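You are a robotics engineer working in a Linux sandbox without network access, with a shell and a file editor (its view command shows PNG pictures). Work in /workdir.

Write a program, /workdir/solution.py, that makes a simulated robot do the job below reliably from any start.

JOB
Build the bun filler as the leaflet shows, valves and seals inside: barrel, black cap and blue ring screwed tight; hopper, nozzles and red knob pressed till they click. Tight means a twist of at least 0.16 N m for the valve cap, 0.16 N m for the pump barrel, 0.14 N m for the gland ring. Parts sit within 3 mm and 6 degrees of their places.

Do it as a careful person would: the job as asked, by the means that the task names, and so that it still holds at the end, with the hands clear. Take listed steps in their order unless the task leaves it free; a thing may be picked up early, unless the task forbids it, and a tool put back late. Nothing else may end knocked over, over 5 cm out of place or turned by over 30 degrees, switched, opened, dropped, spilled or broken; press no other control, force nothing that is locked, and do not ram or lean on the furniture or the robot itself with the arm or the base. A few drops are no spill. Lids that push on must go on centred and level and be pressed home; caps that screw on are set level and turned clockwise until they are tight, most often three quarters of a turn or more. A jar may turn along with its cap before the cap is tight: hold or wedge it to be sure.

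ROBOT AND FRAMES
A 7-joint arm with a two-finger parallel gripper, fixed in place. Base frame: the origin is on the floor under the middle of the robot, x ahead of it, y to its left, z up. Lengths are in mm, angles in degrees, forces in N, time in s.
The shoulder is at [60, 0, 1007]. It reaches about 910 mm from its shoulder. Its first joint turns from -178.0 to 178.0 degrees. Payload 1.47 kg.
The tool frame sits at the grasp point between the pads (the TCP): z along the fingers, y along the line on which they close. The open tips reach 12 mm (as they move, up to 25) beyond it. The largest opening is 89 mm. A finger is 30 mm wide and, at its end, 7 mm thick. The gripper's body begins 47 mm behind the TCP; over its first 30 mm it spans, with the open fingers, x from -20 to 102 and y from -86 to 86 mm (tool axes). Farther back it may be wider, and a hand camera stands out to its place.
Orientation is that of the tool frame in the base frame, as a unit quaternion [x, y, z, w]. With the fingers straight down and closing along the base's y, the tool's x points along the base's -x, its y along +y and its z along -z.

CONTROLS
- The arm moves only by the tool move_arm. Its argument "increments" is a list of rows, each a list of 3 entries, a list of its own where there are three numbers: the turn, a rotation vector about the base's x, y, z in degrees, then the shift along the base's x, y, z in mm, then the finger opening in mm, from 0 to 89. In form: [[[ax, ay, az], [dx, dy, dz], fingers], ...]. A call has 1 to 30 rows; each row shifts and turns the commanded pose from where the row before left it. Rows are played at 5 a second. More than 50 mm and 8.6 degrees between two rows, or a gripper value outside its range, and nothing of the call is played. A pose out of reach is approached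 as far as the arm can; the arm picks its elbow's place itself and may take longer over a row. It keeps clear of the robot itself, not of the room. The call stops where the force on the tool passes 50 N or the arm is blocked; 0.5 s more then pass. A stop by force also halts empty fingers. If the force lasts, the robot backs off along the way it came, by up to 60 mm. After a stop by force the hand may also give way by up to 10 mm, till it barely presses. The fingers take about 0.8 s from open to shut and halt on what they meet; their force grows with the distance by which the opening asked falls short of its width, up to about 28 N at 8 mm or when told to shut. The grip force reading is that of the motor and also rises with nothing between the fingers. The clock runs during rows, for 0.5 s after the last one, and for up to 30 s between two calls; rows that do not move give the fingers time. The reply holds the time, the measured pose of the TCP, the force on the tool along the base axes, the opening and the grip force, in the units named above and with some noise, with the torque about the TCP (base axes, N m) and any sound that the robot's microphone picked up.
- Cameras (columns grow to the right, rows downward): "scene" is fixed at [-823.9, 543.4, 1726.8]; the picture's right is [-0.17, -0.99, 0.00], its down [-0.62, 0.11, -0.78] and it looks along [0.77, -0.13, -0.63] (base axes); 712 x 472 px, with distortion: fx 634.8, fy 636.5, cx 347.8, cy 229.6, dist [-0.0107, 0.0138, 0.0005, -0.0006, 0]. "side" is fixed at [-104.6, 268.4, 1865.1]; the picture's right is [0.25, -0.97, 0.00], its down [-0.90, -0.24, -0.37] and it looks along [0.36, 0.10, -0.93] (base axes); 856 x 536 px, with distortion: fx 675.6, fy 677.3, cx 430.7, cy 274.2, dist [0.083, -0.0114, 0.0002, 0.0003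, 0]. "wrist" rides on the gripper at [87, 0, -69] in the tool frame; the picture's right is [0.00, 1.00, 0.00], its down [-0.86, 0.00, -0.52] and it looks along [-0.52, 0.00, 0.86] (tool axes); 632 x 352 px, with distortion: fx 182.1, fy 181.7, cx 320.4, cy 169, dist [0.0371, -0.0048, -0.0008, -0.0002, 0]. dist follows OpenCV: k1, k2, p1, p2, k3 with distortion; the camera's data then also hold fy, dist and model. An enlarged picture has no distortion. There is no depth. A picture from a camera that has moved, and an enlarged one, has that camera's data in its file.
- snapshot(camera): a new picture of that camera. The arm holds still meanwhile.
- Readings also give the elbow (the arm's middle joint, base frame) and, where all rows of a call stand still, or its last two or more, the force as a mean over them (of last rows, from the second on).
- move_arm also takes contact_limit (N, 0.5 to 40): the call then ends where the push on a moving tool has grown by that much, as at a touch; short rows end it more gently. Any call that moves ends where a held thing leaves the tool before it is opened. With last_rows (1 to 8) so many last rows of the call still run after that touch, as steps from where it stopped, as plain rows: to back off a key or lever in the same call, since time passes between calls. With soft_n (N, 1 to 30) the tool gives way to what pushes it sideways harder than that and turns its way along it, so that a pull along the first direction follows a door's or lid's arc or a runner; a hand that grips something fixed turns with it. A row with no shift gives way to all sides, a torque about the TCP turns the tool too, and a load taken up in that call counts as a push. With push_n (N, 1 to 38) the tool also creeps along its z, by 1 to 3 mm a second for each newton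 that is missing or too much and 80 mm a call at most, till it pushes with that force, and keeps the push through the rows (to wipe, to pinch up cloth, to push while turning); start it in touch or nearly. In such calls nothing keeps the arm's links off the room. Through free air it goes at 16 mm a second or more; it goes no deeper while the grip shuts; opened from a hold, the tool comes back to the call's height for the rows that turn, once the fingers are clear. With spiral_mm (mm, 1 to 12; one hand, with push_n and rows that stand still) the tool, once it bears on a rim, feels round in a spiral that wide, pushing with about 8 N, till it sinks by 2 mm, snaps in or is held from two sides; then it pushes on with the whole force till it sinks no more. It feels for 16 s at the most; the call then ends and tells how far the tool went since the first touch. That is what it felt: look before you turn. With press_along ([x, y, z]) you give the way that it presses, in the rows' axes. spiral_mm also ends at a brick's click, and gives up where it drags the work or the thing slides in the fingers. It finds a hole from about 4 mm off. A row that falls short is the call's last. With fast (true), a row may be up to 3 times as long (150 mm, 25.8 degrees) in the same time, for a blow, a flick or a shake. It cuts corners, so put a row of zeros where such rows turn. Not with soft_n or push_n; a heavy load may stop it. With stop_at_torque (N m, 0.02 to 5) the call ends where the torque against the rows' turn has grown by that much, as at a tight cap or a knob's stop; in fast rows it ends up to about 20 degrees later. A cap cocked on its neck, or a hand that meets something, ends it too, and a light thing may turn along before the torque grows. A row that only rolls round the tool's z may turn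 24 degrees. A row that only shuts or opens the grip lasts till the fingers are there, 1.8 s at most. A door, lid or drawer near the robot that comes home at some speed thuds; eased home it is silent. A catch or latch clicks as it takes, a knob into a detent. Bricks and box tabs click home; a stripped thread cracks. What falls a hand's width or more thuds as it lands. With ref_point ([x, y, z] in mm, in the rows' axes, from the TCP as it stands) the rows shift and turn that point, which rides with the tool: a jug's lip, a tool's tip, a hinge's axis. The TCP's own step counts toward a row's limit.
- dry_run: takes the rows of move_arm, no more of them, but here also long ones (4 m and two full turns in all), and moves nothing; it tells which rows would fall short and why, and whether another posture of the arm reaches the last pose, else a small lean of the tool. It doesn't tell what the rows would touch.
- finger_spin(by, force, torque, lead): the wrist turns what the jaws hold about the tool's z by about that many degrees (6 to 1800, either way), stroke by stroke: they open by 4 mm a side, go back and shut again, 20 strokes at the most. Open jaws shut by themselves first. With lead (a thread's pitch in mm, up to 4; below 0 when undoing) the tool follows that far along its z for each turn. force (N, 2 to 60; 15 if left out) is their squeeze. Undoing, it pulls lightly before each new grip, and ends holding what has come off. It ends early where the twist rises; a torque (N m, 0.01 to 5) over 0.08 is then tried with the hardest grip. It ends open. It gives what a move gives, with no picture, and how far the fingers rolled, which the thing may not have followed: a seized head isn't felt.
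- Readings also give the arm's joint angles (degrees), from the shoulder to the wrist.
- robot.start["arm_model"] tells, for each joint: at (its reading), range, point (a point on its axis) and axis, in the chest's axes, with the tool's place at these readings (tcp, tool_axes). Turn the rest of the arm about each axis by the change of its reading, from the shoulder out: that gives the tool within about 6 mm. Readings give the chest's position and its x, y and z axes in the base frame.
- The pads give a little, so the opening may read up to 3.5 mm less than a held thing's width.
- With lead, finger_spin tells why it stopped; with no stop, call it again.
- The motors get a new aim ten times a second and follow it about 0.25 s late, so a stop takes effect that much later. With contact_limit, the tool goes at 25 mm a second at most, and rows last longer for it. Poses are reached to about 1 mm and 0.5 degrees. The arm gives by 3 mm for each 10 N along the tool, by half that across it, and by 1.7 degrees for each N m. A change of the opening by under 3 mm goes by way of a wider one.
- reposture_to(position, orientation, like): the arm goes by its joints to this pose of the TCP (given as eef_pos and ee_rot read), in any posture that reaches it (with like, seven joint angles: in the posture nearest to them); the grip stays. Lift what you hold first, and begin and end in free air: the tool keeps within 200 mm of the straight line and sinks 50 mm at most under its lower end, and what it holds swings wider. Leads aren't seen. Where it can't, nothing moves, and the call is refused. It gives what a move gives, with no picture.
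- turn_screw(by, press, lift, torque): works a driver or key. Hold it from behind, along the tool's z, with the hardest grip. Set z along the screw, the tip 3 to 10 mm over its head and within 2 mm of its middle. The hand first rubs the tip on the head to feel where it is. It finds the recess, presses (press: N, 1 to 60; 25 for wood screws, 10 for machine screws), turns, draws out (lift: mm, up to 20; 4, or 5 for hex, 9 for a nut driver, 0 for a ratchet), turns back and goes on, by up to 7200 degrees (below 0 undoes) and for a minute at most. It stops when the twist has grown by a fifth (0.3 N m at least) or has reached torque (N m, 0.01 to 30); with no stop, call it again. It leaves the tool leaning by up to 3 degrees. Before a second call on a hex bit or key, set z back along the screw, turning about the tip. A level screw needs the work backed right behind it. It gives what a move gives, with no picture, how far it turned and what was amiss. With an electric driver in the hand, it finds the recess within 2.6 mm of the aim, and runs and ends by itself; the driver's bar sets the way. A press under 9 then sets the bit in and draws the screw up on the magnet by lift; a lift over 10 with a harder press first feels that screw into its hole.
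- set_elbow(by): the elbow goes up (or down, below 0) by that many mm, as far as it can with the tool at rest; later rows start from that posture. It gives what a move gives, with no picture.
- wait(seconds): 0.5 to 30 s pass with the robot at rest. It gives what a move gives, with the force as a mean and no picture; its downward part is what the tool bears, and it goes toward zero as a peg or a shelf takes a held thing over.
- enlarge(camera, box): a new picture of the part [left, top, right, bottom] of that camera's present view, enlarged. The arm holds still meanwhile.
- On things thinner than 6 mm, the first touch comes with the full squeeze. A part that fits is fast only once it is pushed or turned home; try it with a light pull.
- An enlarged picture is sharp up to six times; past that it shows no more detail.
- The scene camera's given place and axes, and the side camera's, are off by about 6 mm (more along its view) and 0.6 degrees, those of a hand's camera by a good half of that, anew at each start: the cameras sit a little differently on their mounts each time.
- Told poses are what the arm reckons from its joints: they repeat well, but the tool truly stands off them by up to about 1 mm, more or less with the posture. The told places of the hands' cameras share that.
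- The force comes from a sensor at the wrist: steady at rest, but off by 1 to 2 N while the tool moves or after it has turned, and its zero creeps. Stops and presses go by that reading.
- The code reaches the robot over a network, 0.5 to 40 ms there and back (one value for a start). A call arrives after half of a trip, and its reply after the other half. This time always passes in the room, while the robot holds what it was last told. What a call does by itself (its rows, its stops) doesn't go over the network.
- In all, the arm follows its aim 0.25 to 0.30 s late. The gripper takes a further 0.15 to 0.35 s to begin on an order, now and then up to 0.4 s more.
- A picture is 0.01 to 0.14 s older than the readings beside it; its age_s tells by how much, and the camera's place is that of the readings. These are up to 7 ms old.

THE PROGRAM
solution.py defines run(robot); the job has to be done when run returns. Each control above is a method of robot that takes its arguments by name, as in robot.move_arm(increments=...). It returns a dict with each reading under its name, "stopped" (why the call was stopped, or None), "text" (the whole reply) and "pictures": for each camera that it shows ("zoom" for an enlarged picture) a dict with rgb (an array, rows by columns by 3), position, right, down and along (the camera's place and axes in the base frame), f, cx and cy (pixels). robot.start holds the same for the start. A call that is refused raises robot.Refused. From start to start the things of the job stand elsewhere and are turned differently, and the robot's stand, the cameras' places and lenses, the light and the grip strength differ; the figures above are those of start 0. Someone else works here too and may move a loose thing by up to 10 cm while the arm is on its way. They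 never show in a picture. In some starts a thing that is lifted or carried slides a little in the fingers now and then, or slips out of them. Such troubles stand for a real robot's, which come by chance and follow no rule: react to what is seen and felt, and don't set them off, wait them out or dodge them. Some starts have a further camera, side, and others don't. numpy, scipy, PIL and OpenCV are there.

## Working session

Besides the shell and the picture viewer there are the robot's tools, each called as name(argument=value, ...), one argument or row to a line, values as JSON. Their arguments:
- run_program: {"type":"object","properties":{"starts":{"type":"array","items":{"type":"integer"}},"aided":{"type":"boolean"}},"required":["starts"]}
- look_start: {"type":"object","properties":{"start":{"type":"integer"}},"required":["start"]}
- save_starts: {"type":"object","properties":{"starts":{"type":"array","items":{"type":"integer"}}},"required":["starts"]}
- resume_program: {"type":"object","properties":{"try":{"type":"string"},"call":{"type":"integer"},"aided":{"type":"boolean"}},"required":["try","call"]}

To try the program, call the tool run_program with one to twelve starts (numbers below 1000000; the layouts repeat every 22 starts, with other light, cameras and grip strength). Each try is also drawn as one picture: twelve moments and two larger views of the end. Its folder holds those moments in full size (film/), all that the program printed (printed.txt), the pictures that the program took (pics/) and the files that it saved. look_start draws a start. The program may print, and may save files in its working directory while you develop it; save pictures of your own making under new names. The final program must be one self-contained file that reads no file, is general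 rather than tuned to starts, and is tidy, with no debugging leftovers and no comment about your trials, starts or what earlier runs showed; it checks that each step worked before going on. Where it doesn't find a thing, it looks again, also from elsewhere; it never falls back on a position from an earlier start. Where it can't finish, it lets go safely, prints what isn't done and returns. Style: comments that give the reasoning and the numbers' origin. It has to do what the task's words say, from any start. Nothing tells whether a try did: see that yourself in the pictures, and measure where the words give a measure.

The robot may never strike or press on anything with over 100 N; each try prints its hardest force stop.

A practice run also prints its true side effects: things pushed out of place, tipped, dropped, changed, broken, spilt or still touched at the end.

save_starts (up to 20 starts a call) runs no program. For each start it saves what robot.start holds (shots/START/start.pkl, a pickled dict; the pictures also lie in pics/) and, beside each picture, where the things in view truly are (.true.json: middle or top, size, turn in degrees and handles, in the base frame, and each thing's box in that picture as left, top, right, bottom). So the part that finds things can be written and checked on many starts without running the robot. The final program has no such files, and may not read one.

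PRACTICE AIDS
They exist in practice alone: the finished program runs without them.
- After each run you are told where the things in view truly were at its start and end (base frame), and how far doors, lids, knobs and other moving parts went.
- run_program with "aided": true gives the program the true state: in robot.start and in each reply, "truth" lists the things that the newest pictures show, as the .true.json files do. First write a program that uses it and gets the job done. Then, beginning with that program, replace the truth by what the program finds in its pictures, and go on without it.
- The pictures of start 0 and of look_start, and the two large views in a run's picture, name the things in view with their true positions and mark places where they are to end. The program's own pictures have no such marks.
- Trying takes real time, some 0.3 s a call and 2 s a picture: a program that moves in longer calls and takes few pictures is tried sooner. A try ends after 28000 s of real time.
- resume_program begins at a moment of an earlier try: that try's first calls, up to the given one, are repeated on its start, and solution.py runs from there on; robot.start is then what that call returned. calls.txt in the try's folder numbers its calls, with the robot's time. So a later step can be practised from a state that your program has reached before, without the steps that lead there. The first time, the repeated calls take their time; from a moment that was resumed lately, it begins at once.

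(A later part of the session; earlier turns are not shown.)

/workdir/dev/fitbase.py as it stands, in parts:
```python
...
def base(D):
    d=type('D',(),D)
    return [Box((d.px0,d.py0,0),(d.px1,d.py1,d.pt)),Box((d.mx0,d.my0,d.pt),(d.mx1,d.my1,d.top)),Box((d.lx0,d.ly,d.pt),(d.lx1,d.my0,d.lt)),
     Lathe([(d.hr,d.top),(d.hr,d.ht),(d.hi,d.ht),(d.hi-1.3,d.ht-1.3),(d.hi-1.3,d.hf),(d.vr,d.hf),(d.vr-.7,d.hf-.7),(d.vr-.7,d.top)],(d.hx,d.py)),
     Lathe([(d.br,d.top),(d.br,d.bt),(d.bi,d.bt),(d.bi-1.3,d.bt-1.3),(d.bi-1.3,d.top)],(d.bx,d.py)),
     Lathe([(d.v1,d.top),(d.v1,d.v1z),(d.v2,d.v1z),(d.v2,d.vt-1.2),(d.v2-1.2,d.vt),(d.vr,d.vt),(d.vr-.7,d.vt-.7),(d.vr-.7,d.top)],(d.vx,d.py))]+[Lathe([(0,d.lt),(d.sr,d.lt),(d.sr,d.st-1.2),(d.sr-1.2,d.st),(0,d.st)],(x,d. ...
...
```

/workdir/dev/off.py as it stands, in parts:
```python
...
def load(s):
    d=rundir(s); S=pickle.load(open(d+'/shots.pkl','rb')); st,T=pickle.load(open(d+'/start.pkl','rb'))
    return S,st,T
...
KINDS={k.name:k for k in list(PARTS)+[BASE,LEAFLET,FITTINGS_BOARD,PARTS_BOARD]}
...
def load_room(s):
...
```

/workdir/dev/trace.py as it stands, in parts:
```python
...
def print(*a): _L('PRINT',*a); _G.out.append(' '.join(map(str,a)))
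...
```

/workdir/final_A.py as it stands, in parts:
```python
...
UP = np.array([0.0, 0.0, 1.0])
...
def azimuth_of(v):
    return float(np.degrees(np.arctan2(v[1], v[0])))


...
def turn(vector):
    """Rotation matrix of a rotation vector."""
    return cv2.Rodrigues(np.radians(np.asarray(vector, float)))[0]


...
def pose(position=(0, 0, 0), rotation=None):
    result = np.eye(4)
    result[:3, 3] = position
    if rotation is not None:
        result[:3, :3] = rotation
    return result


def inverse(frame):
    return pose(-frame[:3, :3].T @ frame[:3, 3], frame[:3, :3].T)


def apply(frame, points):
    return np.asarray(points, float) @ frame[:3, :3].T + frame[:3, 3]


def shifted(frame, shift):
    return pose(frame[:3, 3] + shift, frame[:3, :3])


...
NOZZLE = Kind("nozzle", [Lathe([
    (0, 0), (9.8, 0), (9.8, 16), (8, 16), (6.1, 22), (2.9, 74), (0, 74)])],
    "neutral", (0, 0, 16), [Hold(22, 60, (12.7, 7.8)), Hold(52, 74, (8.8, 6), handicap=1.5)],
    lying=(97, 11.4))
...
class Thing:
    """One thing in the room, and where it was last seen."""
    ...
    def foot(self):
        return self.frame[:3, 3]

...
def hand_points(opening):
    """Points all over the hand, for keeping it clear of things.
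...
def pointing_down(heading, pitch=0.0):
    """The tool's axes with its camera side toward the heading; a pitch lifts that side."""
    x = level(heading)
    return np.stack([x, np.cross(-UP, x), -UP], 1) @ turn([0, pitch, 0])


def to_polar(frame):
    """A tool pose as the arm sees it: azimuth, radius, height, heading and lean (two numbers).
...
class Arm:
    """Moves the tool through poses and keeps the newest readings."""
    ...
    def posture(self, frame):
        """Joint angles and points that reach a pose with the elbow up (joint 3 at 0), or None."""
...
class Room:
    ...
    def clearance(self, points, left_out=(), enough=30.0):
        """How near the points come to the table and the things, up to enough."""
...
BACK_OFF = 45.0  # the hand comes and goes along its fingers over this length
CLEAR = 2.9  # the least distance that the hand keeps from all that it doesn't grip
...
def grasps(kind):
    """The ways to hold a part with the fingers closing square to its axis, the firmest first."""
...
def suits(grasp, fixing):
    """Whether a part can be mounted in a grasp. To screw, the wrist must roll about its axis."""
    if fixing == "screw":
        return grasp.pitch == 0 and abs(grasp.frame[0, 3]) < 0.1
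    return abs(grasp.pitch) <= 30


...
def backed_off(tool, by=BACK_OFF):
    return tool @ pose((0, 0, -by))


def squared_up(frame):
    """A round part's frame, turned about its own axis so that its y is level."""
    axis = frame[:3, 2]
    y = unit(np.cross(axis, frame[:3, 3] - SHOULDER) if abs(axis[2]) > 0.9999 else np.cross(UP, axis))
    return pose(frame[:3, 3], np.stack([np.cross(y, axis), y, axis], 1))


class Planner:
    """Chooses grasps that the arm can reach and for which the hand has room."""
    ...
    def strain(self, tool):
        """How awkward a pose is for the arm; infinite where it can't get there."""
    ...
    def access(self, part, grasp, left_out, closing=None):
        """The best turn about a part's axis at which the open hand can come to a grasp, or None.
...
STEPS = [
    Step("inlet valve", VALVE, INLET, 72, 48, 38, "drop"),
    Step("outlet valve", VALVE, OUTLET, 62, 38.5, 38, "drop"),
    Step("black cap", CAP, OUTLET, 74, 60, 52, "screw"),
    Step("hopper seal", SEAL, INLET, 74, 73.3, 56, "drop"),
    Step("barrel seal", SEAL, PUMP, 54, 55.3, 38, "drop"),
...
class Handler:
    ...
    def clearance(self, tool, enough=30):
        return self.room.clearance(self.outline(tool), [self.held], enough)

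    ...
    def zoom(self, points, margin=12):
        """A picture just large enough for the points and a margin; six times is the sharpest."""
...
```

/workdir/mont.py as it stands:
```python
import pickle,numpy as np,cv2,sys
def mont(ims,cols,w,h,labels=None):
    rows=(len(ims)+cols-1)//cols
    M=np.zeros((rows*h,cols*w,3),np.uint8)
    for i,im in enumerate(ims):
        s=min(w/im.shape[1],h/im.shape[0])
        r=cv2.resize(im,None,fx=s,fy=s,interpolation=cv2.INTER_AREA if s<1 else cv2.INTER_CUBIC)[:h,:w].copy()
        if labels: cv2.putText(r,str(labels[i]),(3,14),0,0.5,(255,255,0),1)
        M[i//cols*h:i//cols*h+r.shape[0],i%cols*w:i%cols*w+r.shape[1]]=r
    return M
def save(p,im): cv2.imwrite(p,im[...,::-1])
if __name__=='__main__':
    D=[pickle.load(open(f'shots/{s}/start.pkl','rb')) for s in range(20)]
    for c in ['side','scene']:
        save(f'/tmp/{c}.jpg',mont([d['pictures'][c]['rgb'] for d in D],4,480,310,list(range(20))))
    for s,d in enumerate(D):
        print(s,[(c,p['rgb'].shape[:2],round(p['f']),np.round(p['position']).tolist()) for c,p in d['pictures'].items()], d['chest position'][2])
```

```bash
cd /workdir && cat > dev/why184.py <<'E'
exec(open('/workdir/dev/off.py').read())
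room,arm,r=load_room(52)
print('room52 base',room.base.foot.round(),azimuth_of(room.base.frame[:3,0]))
st=pickle.load(open('shots/184/start.pkl','rb')); print(st['chest position'],st['chest axes'],r.start['chest position'])
r.start=st; arm=Arm(r)
new=pose((394,309,740),turn(-139*UP)); M=new@inverse(room.base.frame)
for t in room.things: t.frame=M@t.frame
room.base.kind=KINDS['base11']; room.loose=[t for t in room.loose if t.kind is NOZZLE]
pl=Planner(arm,room); step=STEPS[11]; seat=Thing(NOZZLE,room.base.frame@pose((*step.port,step.seat-3)))
print('seat',seat.foot.round(),to_polar(pose(seat.foot,pointing_down(0))).round())
for g in grasps(NOZZLE):
    if not suits(g,'click'): continue
    sq=squared_up(seat.frame); out=[]
    for roll in range(0,360,10):
        tool=sq@pose(rotation=turn(roll*UP))@g.frame
        c=room.clearance(apply(tool,hand_points(round(g.width+8))),[],12)
        if c>=CLEAR:
            way=[backed_off(tool, by) for by in (0, 12, 28, BACK_OFF)]
            way += [shifted(tool, 30 * UP), shifted(way[-1], 40 * UP), shifted(way[-1], 90 * UP)]
            cw=min(room.clearance(apply(f,hand_points(round(g.width+8))),[],12) for f in way)
            p=arm.posture(tool)
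            out.append(f"h{to_polar(tool)[3]:.0f}:c{c:.0f}/{cw:.0f} s{pl.strain(tool):.1f}/{pl.strain(backed_off(tool)):.1f}")
    print(round(g.cost,2),g.pitch,round(g.width,1),g.frame[:3,3].round(),bool(pl.access(seat,g,[])),' '.join(out))
E
python dev/why184.py
```

```text
room52 base [393. 309. 739.] -138.8702891998402
[0.0, 0.1, 1007.1] [[1.0, 0.0, 0.0], [0.0, 1.0, 0.0], [0.0, 0.0, 1.0]] [0.1, -0.2, 1007.1]
seat [344. 315. 767.] [ 48. 424. 767. -48.   0.   0.]
0.0 0 12.7 [ 0.  0. 47.] False 
0.1 0 12.2 [ 0.  0. 50.] False 
0.38 3 12.5 [-1.  0. 48.] False 
0.47 3 12.2 [-1.  0. 51.] False 
0.63 0 10.2 [ 0.  0. 66.] False 
0.76 6 12.4 [-3.  0. 48.] False 
0.76 -6 12.4 [ 3.  0. 48.] False 
0.85 6 12.0 [-3.  0. 51.] False 
0.85 -6 12.0 [ 3.  0. 51.] False 
1.03 3 10.0 [-1.  0. 67.] False 
1.26 12 12.4 [-1.  0. 50.] False 
1.26 -12 12.4 [ 1.  0. 50.] False 
1.37 6 10.0 [-3.  0. 67.] False 
1.37 -6 10.0 [ 3.  0. 67.] False 
1.38 12 11.9 [-1.  0. 53.] False 
1.38 -12 11.9 [ 1.  0. 53.] False 
1.5 0 8.8 [ 0.  0. 77.] False 
1.6 0 8.4 [ 0.  0. 80.] True h100:c3/3 s0.8/0.9 h110:c3/3 s0.9/1.0 h120:c3/3 s1.0/1.1 h130:c3/3 s1.0/1.1
1.85 3 8.6 [-1.  0. 78.] False 
2.03 3 8.2 [-1.  0. 81.] False 
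2.05 20 12.2 [-4.  0. 51.] False h-120:c3/-1 s1.0/0.9
2.05 -20 12.2 [ 4.  0. 51.] True h60:c4/-1 s0.3/0.3 h70:c8/5 s0.3/0.3 h80:c12/11 s0.4/0.4 h90:c12/12 s0.4/0.5 h100:c12/12 s0.5/0.6 h110:c12/12 s0.6/0.8 h120:c11/11 s0.7/0.9 h130:c9/9 s0.8/1.0 h140:c9/9 s0.9/1.1 h150:c6/6 s1.0/1.3
2.12 20 11.7 [-4.  0. 54.] False h-120:c3/-1 s1.0/0.9
2.12 -20 11.7 [ 4.  0. 54.] True h60:c4/-1 s0.3/0.3 h70:c8/5 s0.3/0.3 h80:c12/11 s0.4/0.4 h90:c12/12 s0.4/0.5 h100:c12/12 s0.5/0.7 h110:c12/12 s0.6/0.8 h120:c11/11 s0.7/0.9 h130:c9/9 s0.8/1.0 h140:c9/9 s0.9/1.1 h150:c6/6 s1.0/1.3
2.19 6 8.5 [-3.  0. 78.] True h-50:c4/4 s0.6/0.7
2.19 -6 8.5 [ 3.  0. 78.] True h80:c3/3 s0.6/0.7 h90:c7/7 s0.7/0.8 h100:c8/8 s0.8/0.9 h110:c8/8 s0.8/1.0 h120:c7/7 s0.9/1.1 h130:c7/7 s1.0/1.2 h140:c7/7 s1.1/1.3
2.39 12 9.8 [-1.  0. 69.] False 
2.39 -12 9.8 [ 1.  0. 69.] True h70:c3/2 s0.4/0.5 h80:c3/3 s0.5/0.6 h90:c4/4 s0.6/0.7 h100:c4/4 s0.7/0.8 h110:c4/4 s0.8/0.9 h120:c3/3 s0.8/1.0 h130:c3/3 s0.9/1.1 h140:c7/7 s1.0/1.2
2.53 6 8.1 [-3.  0. 81.] True h-50:c5/5 s0.6/0.7
2.53 -6 8.1 [ 3.  0. 81.] True h90:c6/6 s0.7/0.8 h100:c11/11 s0.8/0.9 h110:c11/11 s0.9/1.0 h120:c10/10 s0.9/1.1 h130:c10/10 s1.0/1.2 h140:c7/7 s1.1/1.3
2.87 12 8.3 [-5.  0. 80.] True h-51:c3/3 s0.7/0.9 h-40:c11/11 s0.6/0.8 h-30:c6/6 s0.6/0.8
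2.87 -12 8.3 [ 5.  0. 80.] True h69:c5/5 s0.4/0.5 h79:c8/8 s0.5/0.6 h89:c12/12 s0.6/0.7 h99:c12/12 s0.7/0.8 h109:c12/12 s0.8/0.9 h119:c12/12 s0.9/1.1 h129:c12/12 s1.0/1.2 h140:c12/12 s1.1/1.3 h150:c8/8 s1.2/1.4
3.06 30 12.2 [-4.  0. 52.] True h-120:c4/1 s1.4/1.3 h-40:c7/7 s0.9/1.1 h-30:c9/9 s0.9/1.1 h-20:c7/7 sinf/inf
3.06 -30 12.2 [ 4.  0. 52.] True h60:c8/1 s0.2/0.2 h69:c9/9 s0.3/0.3 h79:c11/11 s0.3/0.3 h89:c12/12 s0.3/0.4 h99:c12/12 s0.4/0.5 h109:c12/12 s0.4/0.6 h120:c10/10 s0.5/0.8 h130:c8/8 s0.6/0.9 h140:c8/8 s0.7/1.0 h150:c9/9 s0.7/1.1 h160:c8/8 sinf/inf
3.15 30 11.7 [-6.  0. 55.] True h-121:c5/2 s1.4/1.3 h-51:c3/3 s0.9/1.1 h-41:c8/8 s0.9/1.1 h-30:c10/10 s0.9/1.1 h-20:c9/9 sinf/inf
3.15 -30 11.7 [ 6.  0. 55.] True h59:c8/2 s0.2/0.2 h69:c11/11 s0.3/0.3 h79:c12/12 s0.3/0.3 h89:c12/12 s0.3/0.4 h99:c12/12 s0.4/0.5 h109:c12/12 s0.5/0.6 h119:c12/12 s0.6/0.8 h129:c10/10 s0.6/0.9 h139:c9/9 s0.7/1.0 h150:c10/10 s0.7/1.1 h160:c10/10 sinf/inf
3.42 0 7.4 [ 0.  0. 88.] True h100:c5/4 s0.8/1.0 h110:c11/11 s0.9/1.0 h120:c9/9 s1.0/1.1 h130:c4/4 s1.0/1.2 h-60:c6/6 s0.6/0.7
3.44 12 8.0 [-1.  0. 83.] True h-110:c3/3 s0.9/1.0 h-100:c3/3 s0.9/1.0 h-90:c3/3 s0.9/1.0 h-80:c3/3 s0.8/0.9 h-70:c3/3 s0.8/0.9 h-60:c4/4 s0.7/0.9 h-50:c6/6 s0.7/0.8 h-40:c8/8 s0.6/0.8
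3.44 -12 8.0 [ 1.  0. 83.] True h70:c3/3 s0.4/0.5 h80:c5/5 s0.5/0.6 h90:c9/9 s0.6/0.7 h100:c12/12 s0.7/0.8 h110:c12/12 s0.8/1.0 h120:c12/11 s0.9/1.1 h130:c12/10 s1.0/1.2 h140:c10/10 s1.1/1.3
3.46 20 9.7 [-4.  0. 70.] True h-40:c8/8 s0.8/0.9 h-30:c12/11 s0.7/0.9 h-20:c6/3 sinf/0.8
3.46 -20 9.7 [ 4.  0. 70.] True h70:c7/6 s0.3/0.4 h80:c11/11 s0.4/0.5 h90:c12/12 s0.5/0.6 h100:c12/12 s0.6/0.7 h110:c12/12 s0.7/0.8 h120:c12/12 s0.8/1.0 h130:c12/12 s0.9/1.1 h140:c12/12 s1.0/1.2 h150:c12/12 s1.1/1.4 h160:c8/5 sinf/1.6
3.68 20 8.3 [-4.  0. 81.] True h-110:c7/7 s0.9/0.9 h-100:c9/9 s0.9/1.0 h-90:c10/10 s0.9/1.0 h-80:c10/10 s0.9/1.0 h-70:c10/10 s0.9/1.0 h-60:c9/9 s0.9/1.0 h-50:c10/10 s0.8/1.0 h-40:c12/10 s0.8/1.0 h-30:c11/11 s0.7/0.9
3.68 -20 8.3 [ 4.  0. 81.] True h70:c7/7 s0.3/0.4 h80:c11/11 s0.4/0.5 h90:c12/12 s0.5/0.6 h100:c12/12 s0.6/0.7 h110:c12/12 s0.7/0.9 h120:c12/11 s0.8/1.0 h130:c12/10 s0.9/1.1 h140:c12/10 s1.0/1.3 h150:c12/11 s1.1/1.4 h160:c4/4 s1.3/1.7
3.91 3 7.3 [-1.  0. 89.] True h110:c7/7 s0.9/1.0 h120:c4/4 s1.0/1.1 h-60:c4/4 s0.6/0.8
4.39 6 7.2 [-3.  0. 89.] True h-90:c4/4 s0.8/0.9 h-80:c4/4 s0.8/0.9 h-70:c4/4 s0.7/0.9 h-60:c5/5 s0.7/0.8 h-50:c5/5 s0.6/0.8
4.39 -6 7.2 [ 3.  0. 89.] True h90:c6/6 s0.7/0.8 h100:c12/12 s0.8/0.9 h110:c12/12 s0.9/1.0 h120:c12/12 s1.0/1.1 h130:c12/12 s1.1/1.2 h140:c6/6 s1.1/1.3
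4.4 20 7.9 [-4.  0. 84.] True h-110:c6/6 s0.9/0.9 h-100:c10/10 s0.9/1.0 h-90:c12/12 s0.9/1.0 h-80:c12/12 s0.9/1.0 h-70:c12/12 s0.9/1.0 h-60:c12/11 s0.9/1.0 h-50:c12/10 s0.8/1.0 h-40:c12/10 s0.8/1.0 h-30:c11/11 s0.7/0.9
4.4 -20 7.9 [ 4.  0. 84.] True h70:c7/6 s0.3/0.4 h80:c11/11 s0.4/0.5 h90:c12/12 s0.5/0.6 h100:c12/12 s0.6/0.8 h110:c12/12 s0.7/0.9 h120:c12/11 s0.8/1.0 h130:c12/10 s0.9/1.1 h140:c12/10 s1.0/1.3 h150:c12/11 s1.2/1.4 h160:c4/4 s1.3/1.7
4.44 30 9.8 [-4.  0. 71.] True h-120:c5/2 s1.3/1.2 h-111:c11/10 s0.9/0.9 h-101:c12/12 s0.9/0.9 h-91:c12/12 s0.9/0.9 h-81:c12/12 s0.9/1.0 h-71:c12/12 s0.9/1.0 h-60:c12/12 s0.9/1.1 h-50:c12/11 s1.0/1.1 h-40:c12/10 s1.0/1.1 h-30:c12/11 s0.9/1.1 h-20:c12/10 sinf/inf h-10:c8/5 sinf/inf
4.44 -30 9.8 [ 4.  0. 71.] True h60:c5/2 s0.2/0.2 h69:c12/10 s0.3/0.3 h79:c12/12 s0.3/0.3 h89:c12/12 s0.3/0.4 h99:c12/12 s0.4/0.6 h109:c12/12 s0.5/0.7 h120:c12/12 s0.6/0.8 h130:c12/11 s0.7/1.0 h140:c12/10 s0.8/1.1 h150:c12/11 s0.9/1.2 h160:c12/10 sinf/inf h170:c8/6 sinf/inf
4.81 30 8.2 [-6.  0. 81.] True h-121:c4/4 s1.3/1.2 h-111:c12/11 s0.9/0.9 h-101:c12/12 s0.9/0.9 h-91:c12/12 s0.9/0.9 h-81:c12/12 s0.9/1.0 h-71:c12/12 s0.9/1.1 h-61:c12/11 s1.0/1.1 h-51:c12/10 s1.0/1.2 h-41:c12/10 s1.0/1.2 h-30:c12/11 s1.0/1.2 h-20:c12/10 sinf/1.1 h-10:c6/6 sinf/inf
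4.81 -30 8.2 [ 6.  0. 81.] True h59:c4/4 s0.2/0.2 h69:c12/11 s0.3/0.3 h79:c12/12 s0.3/0.3 h89:c12/12 s0.4/0.5 h99:c12/12 s0.5/0.6 h109:c12/12 s0.6/0.7 h119:c12/11 s0.7/0.9 h129:c12/10 s0.8/1.0 h139:c12/10 s0.9/1.2 h150:c12/11 s1.0/1.3 h160:c12/10 sinf/1.5 h170:c6/6 sinf/inf
5.22 30 12.5 [-19.   0.  41.] True h0:c4/4 sinf/inf h-132:c8/2 s1.8/1.8 h-122:c3/3 s1.5/1.4 h-42:c7/7 s0.9/1.1 h-31:c8/8 s0.9/1.1 h-21:c5/5 sinf/inf h-10:c4/4 sinf/inf
5.22 -30 12.5 [19.  0. 41.] True h48:c8/2 s0.2/0.2 h58:c11/11 s0.2/0.2 h68:c11/11 s0.2/0.3 h77:c11/11 s0.3/0.3 h87:c11/11 s0.3/0.3 h97:c11/11 s0.3/0.4 h108:c11/11 s0.4/0.6 h118:c11/11 s0.5/0.7 h128:c11/11 s0.6/0.8 h138:c11/11 s0.6/1.0 h149:c8/8 s0.7/1.1 h159:c5/5 sinf/inf h170:c4/4 sinf/inf h-180:c5/5 sinf/inf
5.41 12 7.1 [-1.  0. 91.] True h-110:c3/3 s0.9/1.0 h-100:c4/4 s0.9/1.0 h-90:c7/7 s0.9/1.0 h-80:c11/11 s0.8/1.0 h-70:c11/11 s0.8/0.9 h-60:c12/11 s0.8/0.9 h-50:c12/10 s0.7/0.9 h-40:c8/8 s0.7/0.8
5.41 -12 7.1 [ 1.  0. 91.] True h70:c3/3 s0.5/0.6 h80:c5/5 s0.6/0.7 h90:c9/9 s0.6/0.8 h100:c12/12 s0.7/0.9 h110:c12/12 s0.8/1.0 h120:c12/11 s0.9/1.1 h130:c12/10 s1.0/1.2 h140:c10/10 s1.1/1.3
5.51 30 12.5 [-20.   0.  41.] True h0:c4/4 sinf/inf h-132:c8/3 s1.8/1.8 h-122:c3/3 s1.5/1.4 h-42:c7/7 s0.9/1.1 h-31:c8/8 s0.9/1.1 h-21:c5/5 sinf/inf h-10:c3/3 sinf/inf
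5.51 -30 12.5 [20.  0. 41.] True h48:c8/3 s0.2/0.2 h58:c11/11 s0.2/0.2 h68:c11/11 s0.2/0.3 h77:c11/11 s0.3/0.3 h87:c11/11 s0.3/0.3 h97:c11/11 s0.3/0.4 h107:c11/11 s0.4/0.6 h118:c11/11 s0.5/0.7 h128:c11/11 s0.6/0.8 h138:c11/11 s0.6/1.0 h149:c8/8 s0.7/1.1 h159:c5/5 sinf/inf h170:c3/3 sinf/inf h-180:c5/5 sinf/inf
5.63 30 7.8 [-6.  0. 84.] True h-121:c4/3 s1.3/1.2 h-111:c12/11 s0.9/0.9 h-101:c12/12 s0.9/0.9 h-91:c12/12 s0.9/0.9 h-81:c12/12 s0.9/1.0 h-71:c12/12 s1.0/1.1 h-61:c12/11 s1.0/1.1 h-51:c12/10 s1.0/1.2 h-41:c12/10 s1.0/1.2 h-30:c12/11 s1.0/1.2 h-20:c12/10 sinf/1.1 h-10:c6/6 sinf/inf
5.63 -30 7.8 [ 6.  0. 84.] True h59:c4/3 s0.2/0.2 h69:c12/11 s0.3/0.3 h79:c12/12 s0.3/0.3 h89:c12/12 s0.4/0.5 h99:c12/12 s0.5/0.6 h109:c12/12 s0.6/0.8 h119:c12/11 s0.7/0.9 h129:c12/10 s0.8/1.1 h139:c12/10 s0.9/1.2 h150:c12/11 s1.0/1.3 h160:c12/10 sinf/1.5 h170:c6/6 sinf/inf
5.79 30 11.0 [-21.   0.  52.] True h0:c5/5 sinf/inf h-132:c8/1 s1.8/1.7 h-122:c8/8 s1.4/1.4 h-113:c6/6 s1.1/1.0 h-103:c5/5 s0.9/0.9 h-93:c6/6 s0.9/0.9 h-83:c6/6 s0.9/0.9 h-73:c6/6 s0.9/1.0 h-63:c5/5 s0.9/1.1 h-52:c6/6 s1.0/1.1 h-42:c10/10 s1.0/1.2 h-31:c12/12 s1.0/1.1 h-21:c11/11 sinf/inf h-11:c9/9 sinf/inf
5.79 -30 11.0 [21.  0. 52.] True h48:c8/1 s0.2/0.2 h58:c12/11 s0.2/0.2 h67:c12/12 s0.3/0.3 h77:c12/12 s0.3/0.3 h87:c12/12 s0.3/0.3 h97:c12/12 s0.3/0.5 h107:c12/12 s0.4/0.6 h117:c12/12 s0.5/0.8 h128:c12/12 s0.6/0.9 h138:c12/12 s0.7/1.0 h149:c12/12 s0.8/1.2 h159:c11/11 sinf/inf h169:c9/9 sinf/inf h-180:c7/7 sinf/inf
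6.21 30 10.5 [-22.   0.  55.] True h-0:c6/6 sinf/inf h-132:c7/1 s1.8/1.7 h-122:c10/10 s1.4/1.3 h-113:c8/8 s1.1/1.0 h-103:c8/8 s0.9/0.9 h-93:c9/9 s0.9/0.9 h-83:c9/9 s0.8/0.9 h-73:c9/9 s0.9/1.0 h-63:c8/8 s0.9/1.1 h-52:c9/9 s1.0/1.1 h-42:c12/12 s1.0/1.2 h-32:c12/12 s1.0/1.2 h-21:c12/12 sinf/inf h-11:c12/12 sinf/inf
6.21 -30 10.5 [22.  0. 55.] True h48:c8/1 s0.2/0.2 h58:c12/11 s0.2/0.2 h67:c12/12 s0.3/0.3 h77:c12/12 s0.3/0.3 h87:c12/12 s0.3/0.3 h97:c12/12 s0.4/0.5 h107:c12/12 s0.5/0.6 h117:c12/12 s0.6/0.8 h128:c12/12 s0.7/0.9 h138:c12/12 s0.7/1.1 h148:c12/12 s0.8/1.2 h159:c12/12 sinf/inf h169:c12/12 sinf/inf h180:c7/7 sinf/inf
6.58 20 7.1 [ 1.  0. 92.] True h-110:c4/4 s0.9/1.0 h-100:c6/6 s0.9/1.0 h-90:c11/10 s0.9/1.0 h-80:c12/11 s0.9/1.0 h-70:c12/9 s0.9/1.0 h-60:c12/7 s0.9/1.0 h-50:c11/6 s0.9/1.0 h-40:c12/7 s0.8/1.0 h-30:c6/6 s0.7/0.9
6.58 -20 7.1 [-1.  0. 92.] True h70:c5/5 s0.4/0.4 h80:c7/7 s0.4/0.5 h90:c12/10 s0.5/0.7 h100:c12/11 s0.7/0.8 h110:c12/9 s0.8/0.9 h120:c12/7 s0.9/1.0 h130:c11/6 s1.0/1.2 h140:c12/7 s1.1/1.3 h150:c8/8 s1.2/1.4
```

```bash
cd /workdir && ls runs/034_start184/pics | wc -l; ls runs/034_start184/pics | tail -24; cat mont.py; f=$(ls runs/034_start184/pics/*.json | tail -1); cat $f
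```

```text
406
846_zoom.json
846_zoom.png
847_zoom.json
847_zoom.png
850_zoom.json
850_zoom.png
851_zoom.json
851_zoom.png
854_zoom.json
854_zoom.png
855_zoom.json
855_zoom.png
858_zoom.json
858_zoom.png
859_zoom.json
859_zoom.png
863_zoom.json
863_zoom.png
864_zoom.json
864_zoom.png
867_zoom.json
867_zoom.png
868_zoom.json
868_zoom.png
import pickle,numpy as np,cv2,sys
def mont(ims,cols,w,h,labels=None):
    rows=(len(ims)+cols-1)//cols
    M=np.zeros((rows*h,cols*w,3),np.uint8)
    for i,im in enumerate(ims):
        s=min(w/im.shape[1],h/im.shape[0])
        r=cv2.resize(im,None,fx=s,fy=s,interpolation=cv2.INTER_AREA if s<1 else cv2.INTER_CUBIC)[:h,:w].copy()
        if labels: cv2.putText(r,str(labels[i]),(3,14),0,0.5,(255,255,0),1)
        M[i//cols*h:i//cols*h+r.shape[0],i%cols*w:i%cols*w+r.shape[1]]=r
    return M
def save(p,im): cv2.imwrite(p,im[...,::-1])
if __name__=='__main__':
    D=[pickle.load(open(f'shots/{s}/start.pkl','rb')) for s in range(20)]
    for c in ['side','scene']:
        save(f'/tmp/{c}.jpg',mont([d['pictures'][c]['rgb'] for d in D],4,480,310,list(range(20))))
    for s,d in enumerate(D):
        print(s,[(c,p['rgb'].shape[:2],round(p['f']),np.round(p['position']).tolist()) for c,p in d['pictures'].items()], d['chest position'][2])
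{"position": [705.6, 247.1, 987.8], "right": [0.2105, -0.9776, 0.0013], "down": [-0.8405, -0.1802, 0.511], "along": [-0.4993, -0.1087, -0.8596], "f": 262.7, "cx": 205.1, "cy": 235.9, "age_s": 0.026}
```

```bash
cd /workdir && python - <<'E'
from mont import *
import glob
F=sorted(glob.glob('runs/034_start184/pics/*zoom.png'))[-12:]
save('/tmp/m.jpg',mont([cv2.imread(f)[...,::-1] for f in F],4,420,234,[f.split('/')[-1][:3] for f in F]))
E
```

```text
(no output)
```

View /tmp/m.jpg

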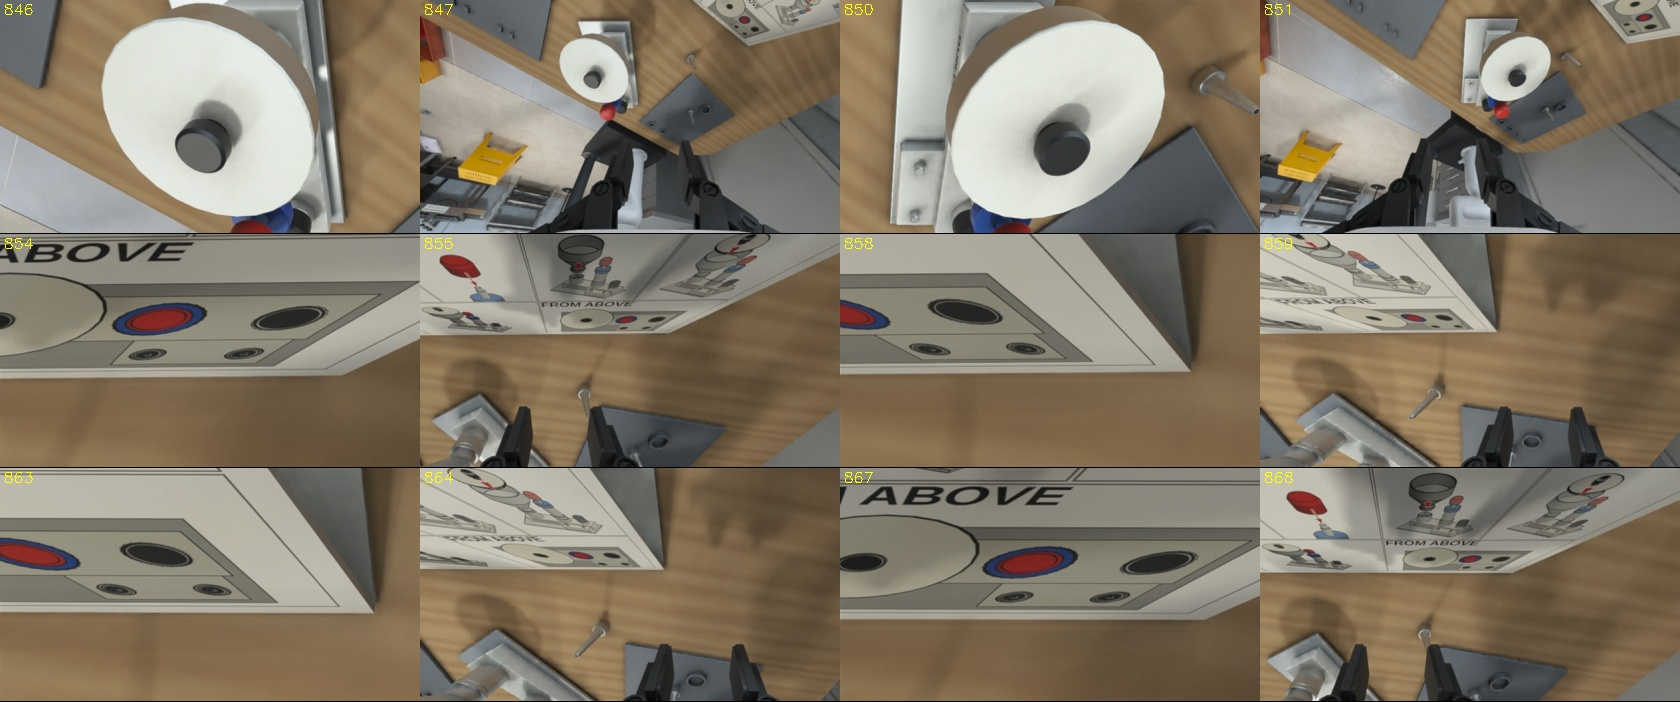

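```bash
cd /workdir && cat src/d_vision.py; cat dev/test_ghost.py; ls runs/034_start184/pics | head -70 | grep png | tr '\n' ' '
```

```text
# ----------------------------------------------------------------------------------------
# Seeing. Things are found, and their poses refined, by matching the edges of their known
# shapes to the edges in enlarged pictures of the hand camera.
# ----------------------------------------------------------------------------------------

# The hand camera in the tool frame (columns: the picture's right, its down, the view).
CAMERA = pose((86.7, 0, -69.2), np.array([[0, 1, 0], [-0.8558, 0, -0.5174], [-0.5174, 0, 0.8558]]).T)
EDGE_STEP = 16.0  # a change of colour this large (of 255) over two pixels is half an edge
SHAPE_ERROR = 0.5  # how far the measured shapes may be from the real ones
DIRECTIONS = 8  # the search tells so many directions of edges apart


def strength(step):
    """How much a change of colour counts as an edge, 0 to 1; glints count no more than rims."""
    return step ** 2 / (step ** 2 + EDGE_STEP ** 2)


def has_colour(rgb, colour):
    """Loose colour classes. They only rule places out, so they allow for any cast of light."""
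    r, g, b = np.moveaxis(rgb + np.float32(4), -1, 0)
    bright = np.maximum(np.maximum(r, g), b)
    blue = (b > 1.25 * g) & (b > 1.45 * r)
    red = (r > 1.85 * g) & (r > 1.7 * b)
    wood = (r > 1.45 * b) & (g > 1.15 * b) & (r > 1.08 * g) & ~red
    plain = ~(blue | red | wood)
    return {"blue": blue, "red": red, "wood": wood, "grey": ~wood, "neutral": ~(blue | red),
            "pale": plain & (bright > 100), "dark": ~(blue | red) & (bright < 130)}[colour]


def in_sight(points, eye, things):
    """Which points the things don't hide from the eye."""
    seen, rays = np.ones(len(points), bool), unit(points - eye)
    for thing in things:
        way, back = thing.middle - eye, inverse(thing.frame)
        near = seen & (way @ way - (rays @ way) ** 2 < thing.kind.radius ** 2)
        if near.any():
            seen[near] = ~hidden_by(thing.kind.solids, apply(back, points[near]), apply(back, eye))
    return seen


class Picture:
    """An enlarged picture of the hand camera.

    told is the camera's pose as the robot tells it. mount is shared by all pictures: by how
    much the camera sits off that (shift, turn) and its focal length is off (per cent).
    screens are the hand and what it held, as they stood then.
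    """

    def __init__(self, data, told, mount, screens):
        self.told, self.mount, self.screens = told, mount, screens
        self.focal = data["f"]
        self.centre = np.array([data["cx"], data["cy"]]) - 0.5  # told from the first pixel's corner
        self.rgb = cv2.GaussianBlur(np.asarray(data["rgb"], np.uint8), (0, 0), 0.8)
        self.size = np.array(self.rgb.shape[1::-1])
        self.edges = {}

    def camera(self, mount=None):
        mount = self.mount if mount is None else mount
        return self.told @ pose(mount[:3], turn(mount[3:6]))

    @property
    def eye(self):
        return apply(self.told, self.mount[:3])

    def projection(self, mount=None):
        """The 3 x 4 matrix that takes a point to its pixel times its depth, and its depth."""
        mount = self.mount if mount is None else mount
        focal = self.focal * (1 + mount[6] / 100)
        lens = np.array([[focal, 0, self.centre[0]], [0, focal, self.centre[1]], [0, 0, 1]])
        return lens @ inverse(self.camera(mount))[:3]

    def project(self, points, mount=None):
        """Pixels and depths of points."""
        q = apply(self.projection(mount), points)
        depth = np.maximum(q[..., 2], 1e-3)
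        return q[..., :2] / depth[..., None], depth

    def inside(self, pixels, border=0):
        return ((pixels >= border) & (pixels <= self.size - 1 - border)).all(-1)

    def covers(self, point, radius):
        """Whether any of a ball is in the picture."""
        pixel, depth = self.project(point)
        return depth > 20 and self.inside(pixel, -radius * self.focal / depth)

    def sees(self, points, others=(), border=0):
        """Which points are in the picture and hidden by neither the hand nor the other things."""
        seen = self.inside(self.project(points)[0], border)
        seen[seen] = in_sight(points[seen], self.eye, self.screens + list(others))
        return seen

    def colours(self, points):
        pixels = np.clip(self.project(points)[0], 0, self.size - 1).round().astype(int)
        return self.rgb[pixels[:, 1], pixels[:, 0]]

    def shows(self, colour, points):
        return has_colour(self.colours(points), colour)

    def outline(self, thing, gap):
        """A thing's visible edges, about gap pixels apart: own points, pixels and directions."""
        spacing = max(gap * norm(thing.middle - self.eye) / self.focal, thing.kind.radius / 60)
        points, tangents = visible_lines(thing.kind.solids, apply(inverse(thing.frame), self.eye), spacing)
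        pixels = self.project(apply(thing.frame, points))[0]
        ahead = self.project(apply(thing.frame, points + 0.1 * tangents))[0]
        return points, pixels, unit(ahead - pixels)

    def edge_maps(self, reach):
        """For each direction, at half size: the best such edge within reach pixels, 0 to 255."""
        if reach not in self.edges:
            gx, gy = (cv2.Sobel(self.rgb, cv2.CV_32F, *way, scale=0.25) for way in ((1, 0), (0, 1)))
            xx, xy, yy = (gx * gx).sum(2), (gx * gy).sum(2), (gy * gy).sum(2)
            step, across = np.sqrt(xx + yy), np.arctan2(2 * xy, xx - yy) / 2
            # Only the crest of an edge counts, or a glint would pass for a wide band of edges.
            v, u = np.indices(step.shape, np.float32)
            beside = [cv2.remap(step, u + k * np.cos(across), v + k * np.sin(across), cv2.INTER_LINEAR)
                      for k in (-1, 1)]
            crest = 255 * strength(step) * (step >= np.maximum(*beside))
            maps = []
            for k in range(DIRECTIONS):
                layer = crest * np.maximum(np.cos(2 * (across - k * np.pi / DIRECTIONS)), 0) ** 2
                # An edge counts the less the farther off it is, and half at the full reach.
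                for distance in range(1, reach + 1):
                    fading = 0.5 ** ((2 * distance - 1) / reach ** 2)
                    layer = np.maximum(layer, cv2.dilate(layer, None) * fading)
                maps.append(layer[::2, ::2].astype(np.uint8))
            self.edges[reach] = np.array(maps)
        return self.edges[reach]

    def unexplained(self, known, heaped):
        """At half size: where the picture shows neither the hand nor known things.

        Of the boards and the base's blocks only the edges are left out, since parts stand on
        them. Where parts may be heaped on anything, that goes for sockets and parts too.
        """
        free = np.ones(self.rgb[::2, ::2].shape[:2], np.uint8)
        in_view = [thing for thing in known if self.covers(thing.middle, 2 * thing.kind.radius)]
        for thing in self.screens + in_view:
            laden = heaped and thing not in self.screens and thing.kind is not LEAFLET
            eye = apply(inverse(thing.frame), self.eye)
            for solid in thing.kind.solids:
                points, _ = visible_lines([solid], eye, 1.5) if laden else solid.lines(UP, 2)
                pixels, depths = self.project(apply(thing.frame, points))
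                pixels = np.int32(np.round(pixels[depths > 10] / 2))
                if laden or thing.kind.support and (isinstance(solid, Box) or thing.kind.height < 20):
                    free[tuple(pixels[self.inside(2 * pixels)].T[::-1])] = 0
                elif len(pixels):
                    cv2.fillConvexPoly(free, cv2.convexHull(pixels), 0)
        free = cv2.erode(free, None)
        free[[0, -1]] = free[:, [0, -1]] = 0  # all that is outside is looked up here
        return free


class EdgeMatch:
    """The picture's edges that lie near a thing's expected edges: within a few times blur (mm)."""

    def __init__(self, picture, thing, others, blur):
        self.picture = picture
        self.blur = max(blur * picture.focal / picture.project(thing.middle)[1], 1.2)  # in pixels
        points, pixels, along = picture.outline(thing, 5)
        seen = picture.sees(apply(thing.frame, points), others, 3)
        self.share = seen.mean() if len(seen) else 0.0
        self.points, self.pixels, along = points[seen], pixels[seen], along[seen]
        self.across = along[:, ::-1] * [1, -1]
        if not seen.any():
            return
        reach = int(2.5 * self.blur) + 4
        offsets = np.arange(-reach, reach + 1.0)
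        grid = self.pixels[:, None] + offsets[:, None] * self.across[:, None]
        colours = np.mean([cv2.remap(picture.rgb, (grid + k * along[:, None]).astype(np.float32), None,
                                     cv2.INTER_LINEAR, borderMode=cv2.BORDER_REPLICATE)
                           for k in (-1.5, 0, 1.5)], 0)
        steps = norm(colours[:, 2:] - colours[:, :-2], axis=2)
        before, here, after = steps[:, :-2], steps[:, 1:-1], steps[:, 2:]
        peak = (here > before) & (here >= after)
        # A parabola through three samples puts each peak between the pixels.
        bend = np.minimum(before - 2 * here + after, -1e-6)
        self.places = offsets[2:-2] + np.where(peak, 0.5 * (before - after) / bend, 0)
        self.strengths = np.where(peak, strength(here), 0)

    def travel(self, frame, mount=None):
        """How far each expected edge has moved across itself with the thing at this pose."""
        pixels = self.picture.project(apply(frame, self.points), mount)[0]
        return ((pixels - self.pixels) * self.across).sum(1)

    def pair(self, travel=0):
        """For each expected edge: the way to the best edge near it, and how good that one is."""
        ways = self.places - np.reshape(travel, (-1, 1))
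        worth = self.strengths * np.exp(-0.5 * (ways / self.blur) ** 2)
        best = np.arange(len(ways)), worth.argmax(1)
        return ways[best], worth[best]


def match_edges(thing, pictures, others, blur):
    matches = [EdgeMatch(picture, thing, others, blur) for picture in pictures
               if picture.covers(thing.middle, thing.kind.radius)]
    return [match for match in matches if len(match.points) >= 12]


def wrong_way_up(cap, picture):
    """How much a picture speaks against the black cap's pose, 0 to 1.

    It has the same edges either way up, but its bore is a tenth as bright as its rim.
    """
    facing = unit(picture.eye - cap.middle) @ cap.axis
    ring, end = np.array([level(azimuth) for azimuth in range(0, 360, 10)]), CAP.height * (facing > 0) * UP
    inner, rim = (picture.colours(apply(cap.frame, end + radius * ring)).sum(1) for radius in (9, 15))
    hollow = np.percentile(inner, 30) < 0.4 * np.percentile(rim, 30)
    return abs(facing) * (hollow == (facing > 0))


def likeness(thing, pictures, others=(), free=None, enough=0.0):
    """Which share of a thing's edges the pictures show; less if its colours are amiss.

    free: for each picture, where edges count. enough: how many whole outlines the views
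    have to add up to for full marks.
    """
    others = [other for other in others if other is not thing]
    total = weight = 0.0
    for match in match_edges(thing, pictures, others, SHAPE_ERROR):
        picture, (u, v) = match.picture, np.int32(np.round(match.pixels / 2)).T
        counted = free[picture][v, u] if free else np.ones(len(u))
        score = (match.pair()[1] * counted).mean()
        if thing.kind.colour in ("blue", "red", "dark"):
            skin = apply(thing.frame, thing.kind.skin[::5])
            skin = skin[picture.sees(skin, others)]
            # Glints, shade, the table's sheen and the rim's mixed pixels take up to two thirds of it.
            score *= min(1, 3 * picture.shows(thing.kind.colour, skin).sum() / max(len(skin), 1))
        if thing.kind is CAP:
            score *= 1 - 0.3 * wrong_way_up(thing, picture)
        total, weight = total + match.share * score, weight + match.share * counted.mean()
    return total / max(weight + 0.03, enough)


def fit(thing, pictures, slack, others=(), blur=4.0, mount_slack=None):
    """Moves a thing until its edges lie on those in the pictures, and returns it as a new Thing.

    slack has one row for each way in which the thing is free: a shift and a turn about its
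    middle (six numbers), of the size by which it is likely to be off. blur: from how far (mm)
    edges pull at first; it halves from round to round. With mount_slack the camera's mount is
    fitted too.
    """
    others = [other for other in others if other is not thing]
    slack = np.array(slack, float)
    mount, first_mount = pictures[0].mount, pictures[0].mount.copy()
    x = np.zeros(len(slack) + (0 if mount_slack is None else len(mount)))

    def state(x):
        motion = x[:len(slack)] @ slack
        frame = shifted(turned_about(thing.middle, turn(motion[3:])) @ thing.frame, motion[:3])
        return frame, first_mount + (0 if mount_slack is None else x[len(slack):] * mount_slack)

    for blur in np.geomspace(blur, SHAPE_ERROR, int(np.log2(blur / SHAPE_ERROR)) + 2):
        matches = match_edges(Thing(thing.kind, state(x)[0]), pictures, others, blur)
        for _ in range(5):
            states = [state(x)] + [state(x + 1e-3 * e) for e in np.eye(len(x))]
            normal, right = np.eye(len(x)), -x
            for match in matches:
                travel, *nudged = (match.travel(*s) for s in states)
                slope = (np.array(nudged) - travel) / 1e-3
                ways, worth = match.pair(travel)
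                # Neighbouring samples err alike, so about four of them make one measurement.
                weighted = slope * worth / (4 * match.blur ** 2)
                normal, right = normal + weighted @ slope.T, right + weighted @ ways
            x = x + np.linalg.solve(normal, right)
        mount[:] = state(x)[1]
    result = Thing(thing.kind, state(x)[0])
    result.score = likeness(result, pictures, others)
    return result


def freedom(shift=(0, 0, 0), rotation=(0, 0, 0), axes=np.eye(3)):
    """The slack for fit: likely errors along and about three axes (columns); 0 holds it fixed."""
    rows = np.kron(np.eye(2), axes.T) * np.append(shift, rotation)[:, None]
    return rows[rows.any(1)]


@lru_cache(maxsize=4096)
def sketch(kind, view):
    """A fixed number of points, and tangents, of the edges seen from a rough direction."""
    points, tangents = visible_lines(kind.solids, kind.middle + 350 * unit(view), kind.radius / 12)
    chosen = np.linspace(0, len(points) - 1, 64 if kind in PARTS else 160).round().astype(int)
    return points[chosen], tangents[chosen]


def resting(kind, tilt, height, yaw):
    """A pose on a level support at z = 0, with the kind's probe over the origin."""
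    rotation = turn(yaw * UP) @ turn([-tilt, 0, 0])
    return pose(np.append(-(rotation @ kind.probe)[:2], height), rotation)


class Search:
    """Looks for further things in pictures, leaving out what known things account for."""

    def __init__(self, pictures, known, heaped=False):
        self.pictures, self.known = pictures, known
        self.free = {picture: picture.unexplained(known, heaped) for picture in pictures}

    def refine(self, guess, shift, tilt, enough=0.0):
        """Fits a round part that may be off by so much, and rates it by the edges that are its own.

        Else the rim of a socket or of the hopper could pass for the part that goes onto it.
        """
        slack = freedom((shift, shift, shift), (tilt, tilt, 0), guess.frame[:3, :3])
        seen = fit(guess, self.pictures, slack, self.known, blur=shift + 1)
        seen.score = likeness(seen, self.pictures, self.known, self.free, enough)
        return seen

    def likely(self, kind, probes):
        """Which places for its probe have the kind's colour, and an edge near, in most views."""
        votes, views = np.zeros((2, len(probes)))
        near = kind.girth if kind in PARTS else 20
        for picture, free in self.free.items():
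            pixels, depths = picture.project(probes)
            seen = np.flatnonzero(picture.inside(pixels))
            u, v = (pixels[seen] // 2).astype(int).T
            blank = np.uint8(picture.edge_maps(3).max(0) * free < 110)
            way = 2 * cv2.distanceTransform(blank, cv2.DIST_L2, 3)[v, u] * depths[seen] / picture.focal
            views[seen] += free[v, u]
            votes[seen] += free[v, u] * (way < near) * picture.shows(kind.colour, probes[seen])
        return votes > 0.6 * views

    def scores(self, kind, rests, spots, grid):
        """How well the edges match for each rest at each of some spots close to one another."""
        total, weight = np.zeros((2, len(spots), len(rests)))
        centre = spots.mean(0)
        for picture, free in self.free.items():
            if not picture.covers(centre, kind.radius + 40):
                continue
            points, tangents = [], []
            for rest in rests:
                view = unit(apply(inverse(rest), picture.eye - centre) - kind.middle)
                p, t = sketch(kind, tuple(np.round(view * (8 if kind in PARTS else 3)) + 0.01))
                points.append(apply(rest, p))
                tangents.append(t @ rest[:3, :3].T)
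            points, tangents = np.array(points), np.array(tangents)
            along = picture.project(centre + points + tangents)[0] - picture.project(centre + points)[0]
            layer = np.round(np.arctan2(-along[..., 0], along[..., 1]) / np.pi * DIRECTIONS) % DIRECTIONS
            matrix = picture.projection()
            u, v, depth = (np.float32(points @ row[:3]) + np.float32(spots @ row[:3] + row[3])[:, None, None]
                           for row in matrix * [[0.5], [0.5], [1]])
            depth = np.maximum(depth, 1)
            rows, columns = free.shape
            index = (np.clip(v / depth + 0.5, 0, rows - 1).astype(np.int32) * columns
                     + np.clip(u / depth + 0.5, 0, columns - 1).astype(np.int32))
            counted = free.take(index)
            edges = picture.edge_maps(3 if grid < 4 else 8).take(index + np.int32(layer) * free.size)
            total += (edges * counted).mean(2, np.float32) / 255
            weight += counted.mean(2, np.float32)
        # A glimpse at a picture's border must not outdo a thing that is seen whole, twice.
        return total / (weight + 0.4)

    def guesses(self, kind, tilt, height, spots, grid, count):
        """The best matches of a kind, tilted so and turned any way, over spots a grid apart."""
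        # Between two yaws no edge moves by more than two spots. Upright, a round part has one.
        lever = kind.lever * (np.sin(np.radians(tilt)) if kind in PARTS else 1)
        yaws = np.linspace(0, 360, int(np.pi * lever / grid) + 1, endpoint=False)
        rests = [resting(kind, tilt, height, yaw) for yaw in yaws]
        spots = spots[self.likely(kind, spots + apply(rests[0], kind.probe))]
        best, turned = np.zeros(len(spots)), np.zeros(len(spots), int)
        # Within a cell 20 spots wide a thing shows the camera the same edges.
        cells = np.floor(spots[:, :2] / (20 * grid)) @ [1000, 1]
        for cell in np.unique(cells):
            scores = self.scores(kind, rests, spots[cells == cell], grid)
            best[cells == cell], turned[cells == cell] = scores.max(1), scores.argmax(1)
        guesses = []
        while len(guesses) < count and best.any():
            k = best.argmax()
            guesses.append(Thing(kind, shifted(rests[turned[k]], spots[k]), best[k]))
            best[norm(spots - spots[k], axis=1) < kind.radius] = 0
        return guesses
exec(open('/workdir/dev/falls.py').read().split("RUNS=")[0])
def one(name):
    try: R=Run(name)
    except Exception as e: return []
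    F=pickle.load(open(f'/workdir/runs/{name}/states.pkl','rb'))[1]; out=[]; best={}
    for i,(c,k,f0,f1,ids,sc,oth) in enumerate(F):
        if c=='inspect' and not k.startswith('base') and sc>.33: best[(k,tuple(ids))]=i
    for i in best.values():
        c,k,f0,f1,ids,sc,oth=F[i]; t=Thing(KINDS[k],f1); P=[R.pic(j) for j in ids]
        tr=[x for p in P for x in p.truth if NAMES.get(x['name']) is t.kind]
        err=min([norm(t.middle+R.offset-x['centre']) for x in tr]+[999])
        same=sorted([j for j,(n,x) in enumerate(oth) if n==k and norm((x-f0)[:3,3])<70],key=lambda j:norm((oth[j][1]-f0)[:3,3]))[:1]
        O=[Thing(KINDS[n],x) for j,(n,x) in enumerate(oth) if j not in same or (PARTS[t.kind]>1 and norm((x-f1)[:3,3])>30)]
        tot=w=0; dark=[]; kept=[]
        for m in match_edges(t,P,O,SHAPE_ERROR):
            fr=m.picture.unexplained(O,True); u,v=(m.pixels/2).round().astype(int).T; ok=fr[v,u]>0; kept.append(ok.mean())
            if ok.any(): tot+=m.share*ok.mean()*m.pair()[1][ok].mean(); w+=m.share*ok.mean()
            skin=apply(t.frame,t.kind.skin[::5]); skin=skin[m.picture.sees(skin,O)]
            dark.append(m.picture.shows(t.kind.colour,skin).mean() if len(skin) else 0)
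        room=Room(); room.furniture=[o for o in O if o.kind not in PARTS]
        pen=room.clearance(apply(t.frame,t.kind.skin),enough=5)
        out.append((name,i,k,err,likeness(t,P,O),tot/(w+.03),np.mean(kept),pen,np.mean(dark),norm(t.middle-O[0].middle)<125))
    return out
if __name__=='__main__':
    from multiprocessing import Pool
    names=[os.path.basename(d) for d in sorted(glob.glob('/workdir/runs/*')) if os.path.basename(d)[:3]>='018']
    res=sum(Pool(os.cpu_count()).map(one,names,1),[]); pickle.dump(res,open('/tmp/ghost.pkl','wb'))
    for k in [k.name for k in PARTS]:
        for on in (False,True):
            a=np.array([r[4:9] for r in res if r[2]==k and r[3]<8 and r[9]==on])
            if len(a): print(f'{k:10}',on,len(a),'min old,new,kept,pen,col',a.min(0).round(2),'median',np.median(a,0).round(2))
    for r in res:
        if r[3]>=8 and (r[2]!='black cap' or r[1]%4==0): print(r[:3],np.round(r[3:9],2))
000_scene.png 000_side.png 000_wrist.png 006_zoom.png 009_zoom.png 012_zoom.png 016_zoom.png 019_zoom.png 022_zoom.png 026_zoom.png 029_zoom.png 032_zoom.png 036_zoom.png 039_zoom.png 042_zoom.png 046_zoom.png 049_zoom.png 052_zoom.png 056_zoom.png 059_zoom.png 062_zoom.png 066_zoom.png 069_zoom.png 072_zoom.png 077_zoom.png 080_zoom.png 084_zoom.png 087_zoom.png 092_zoom.png 093_zoom.png 096_zoom.png 097_zoom.png 102_zoom.png 113_zoom.png 114_zoom.png 
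```

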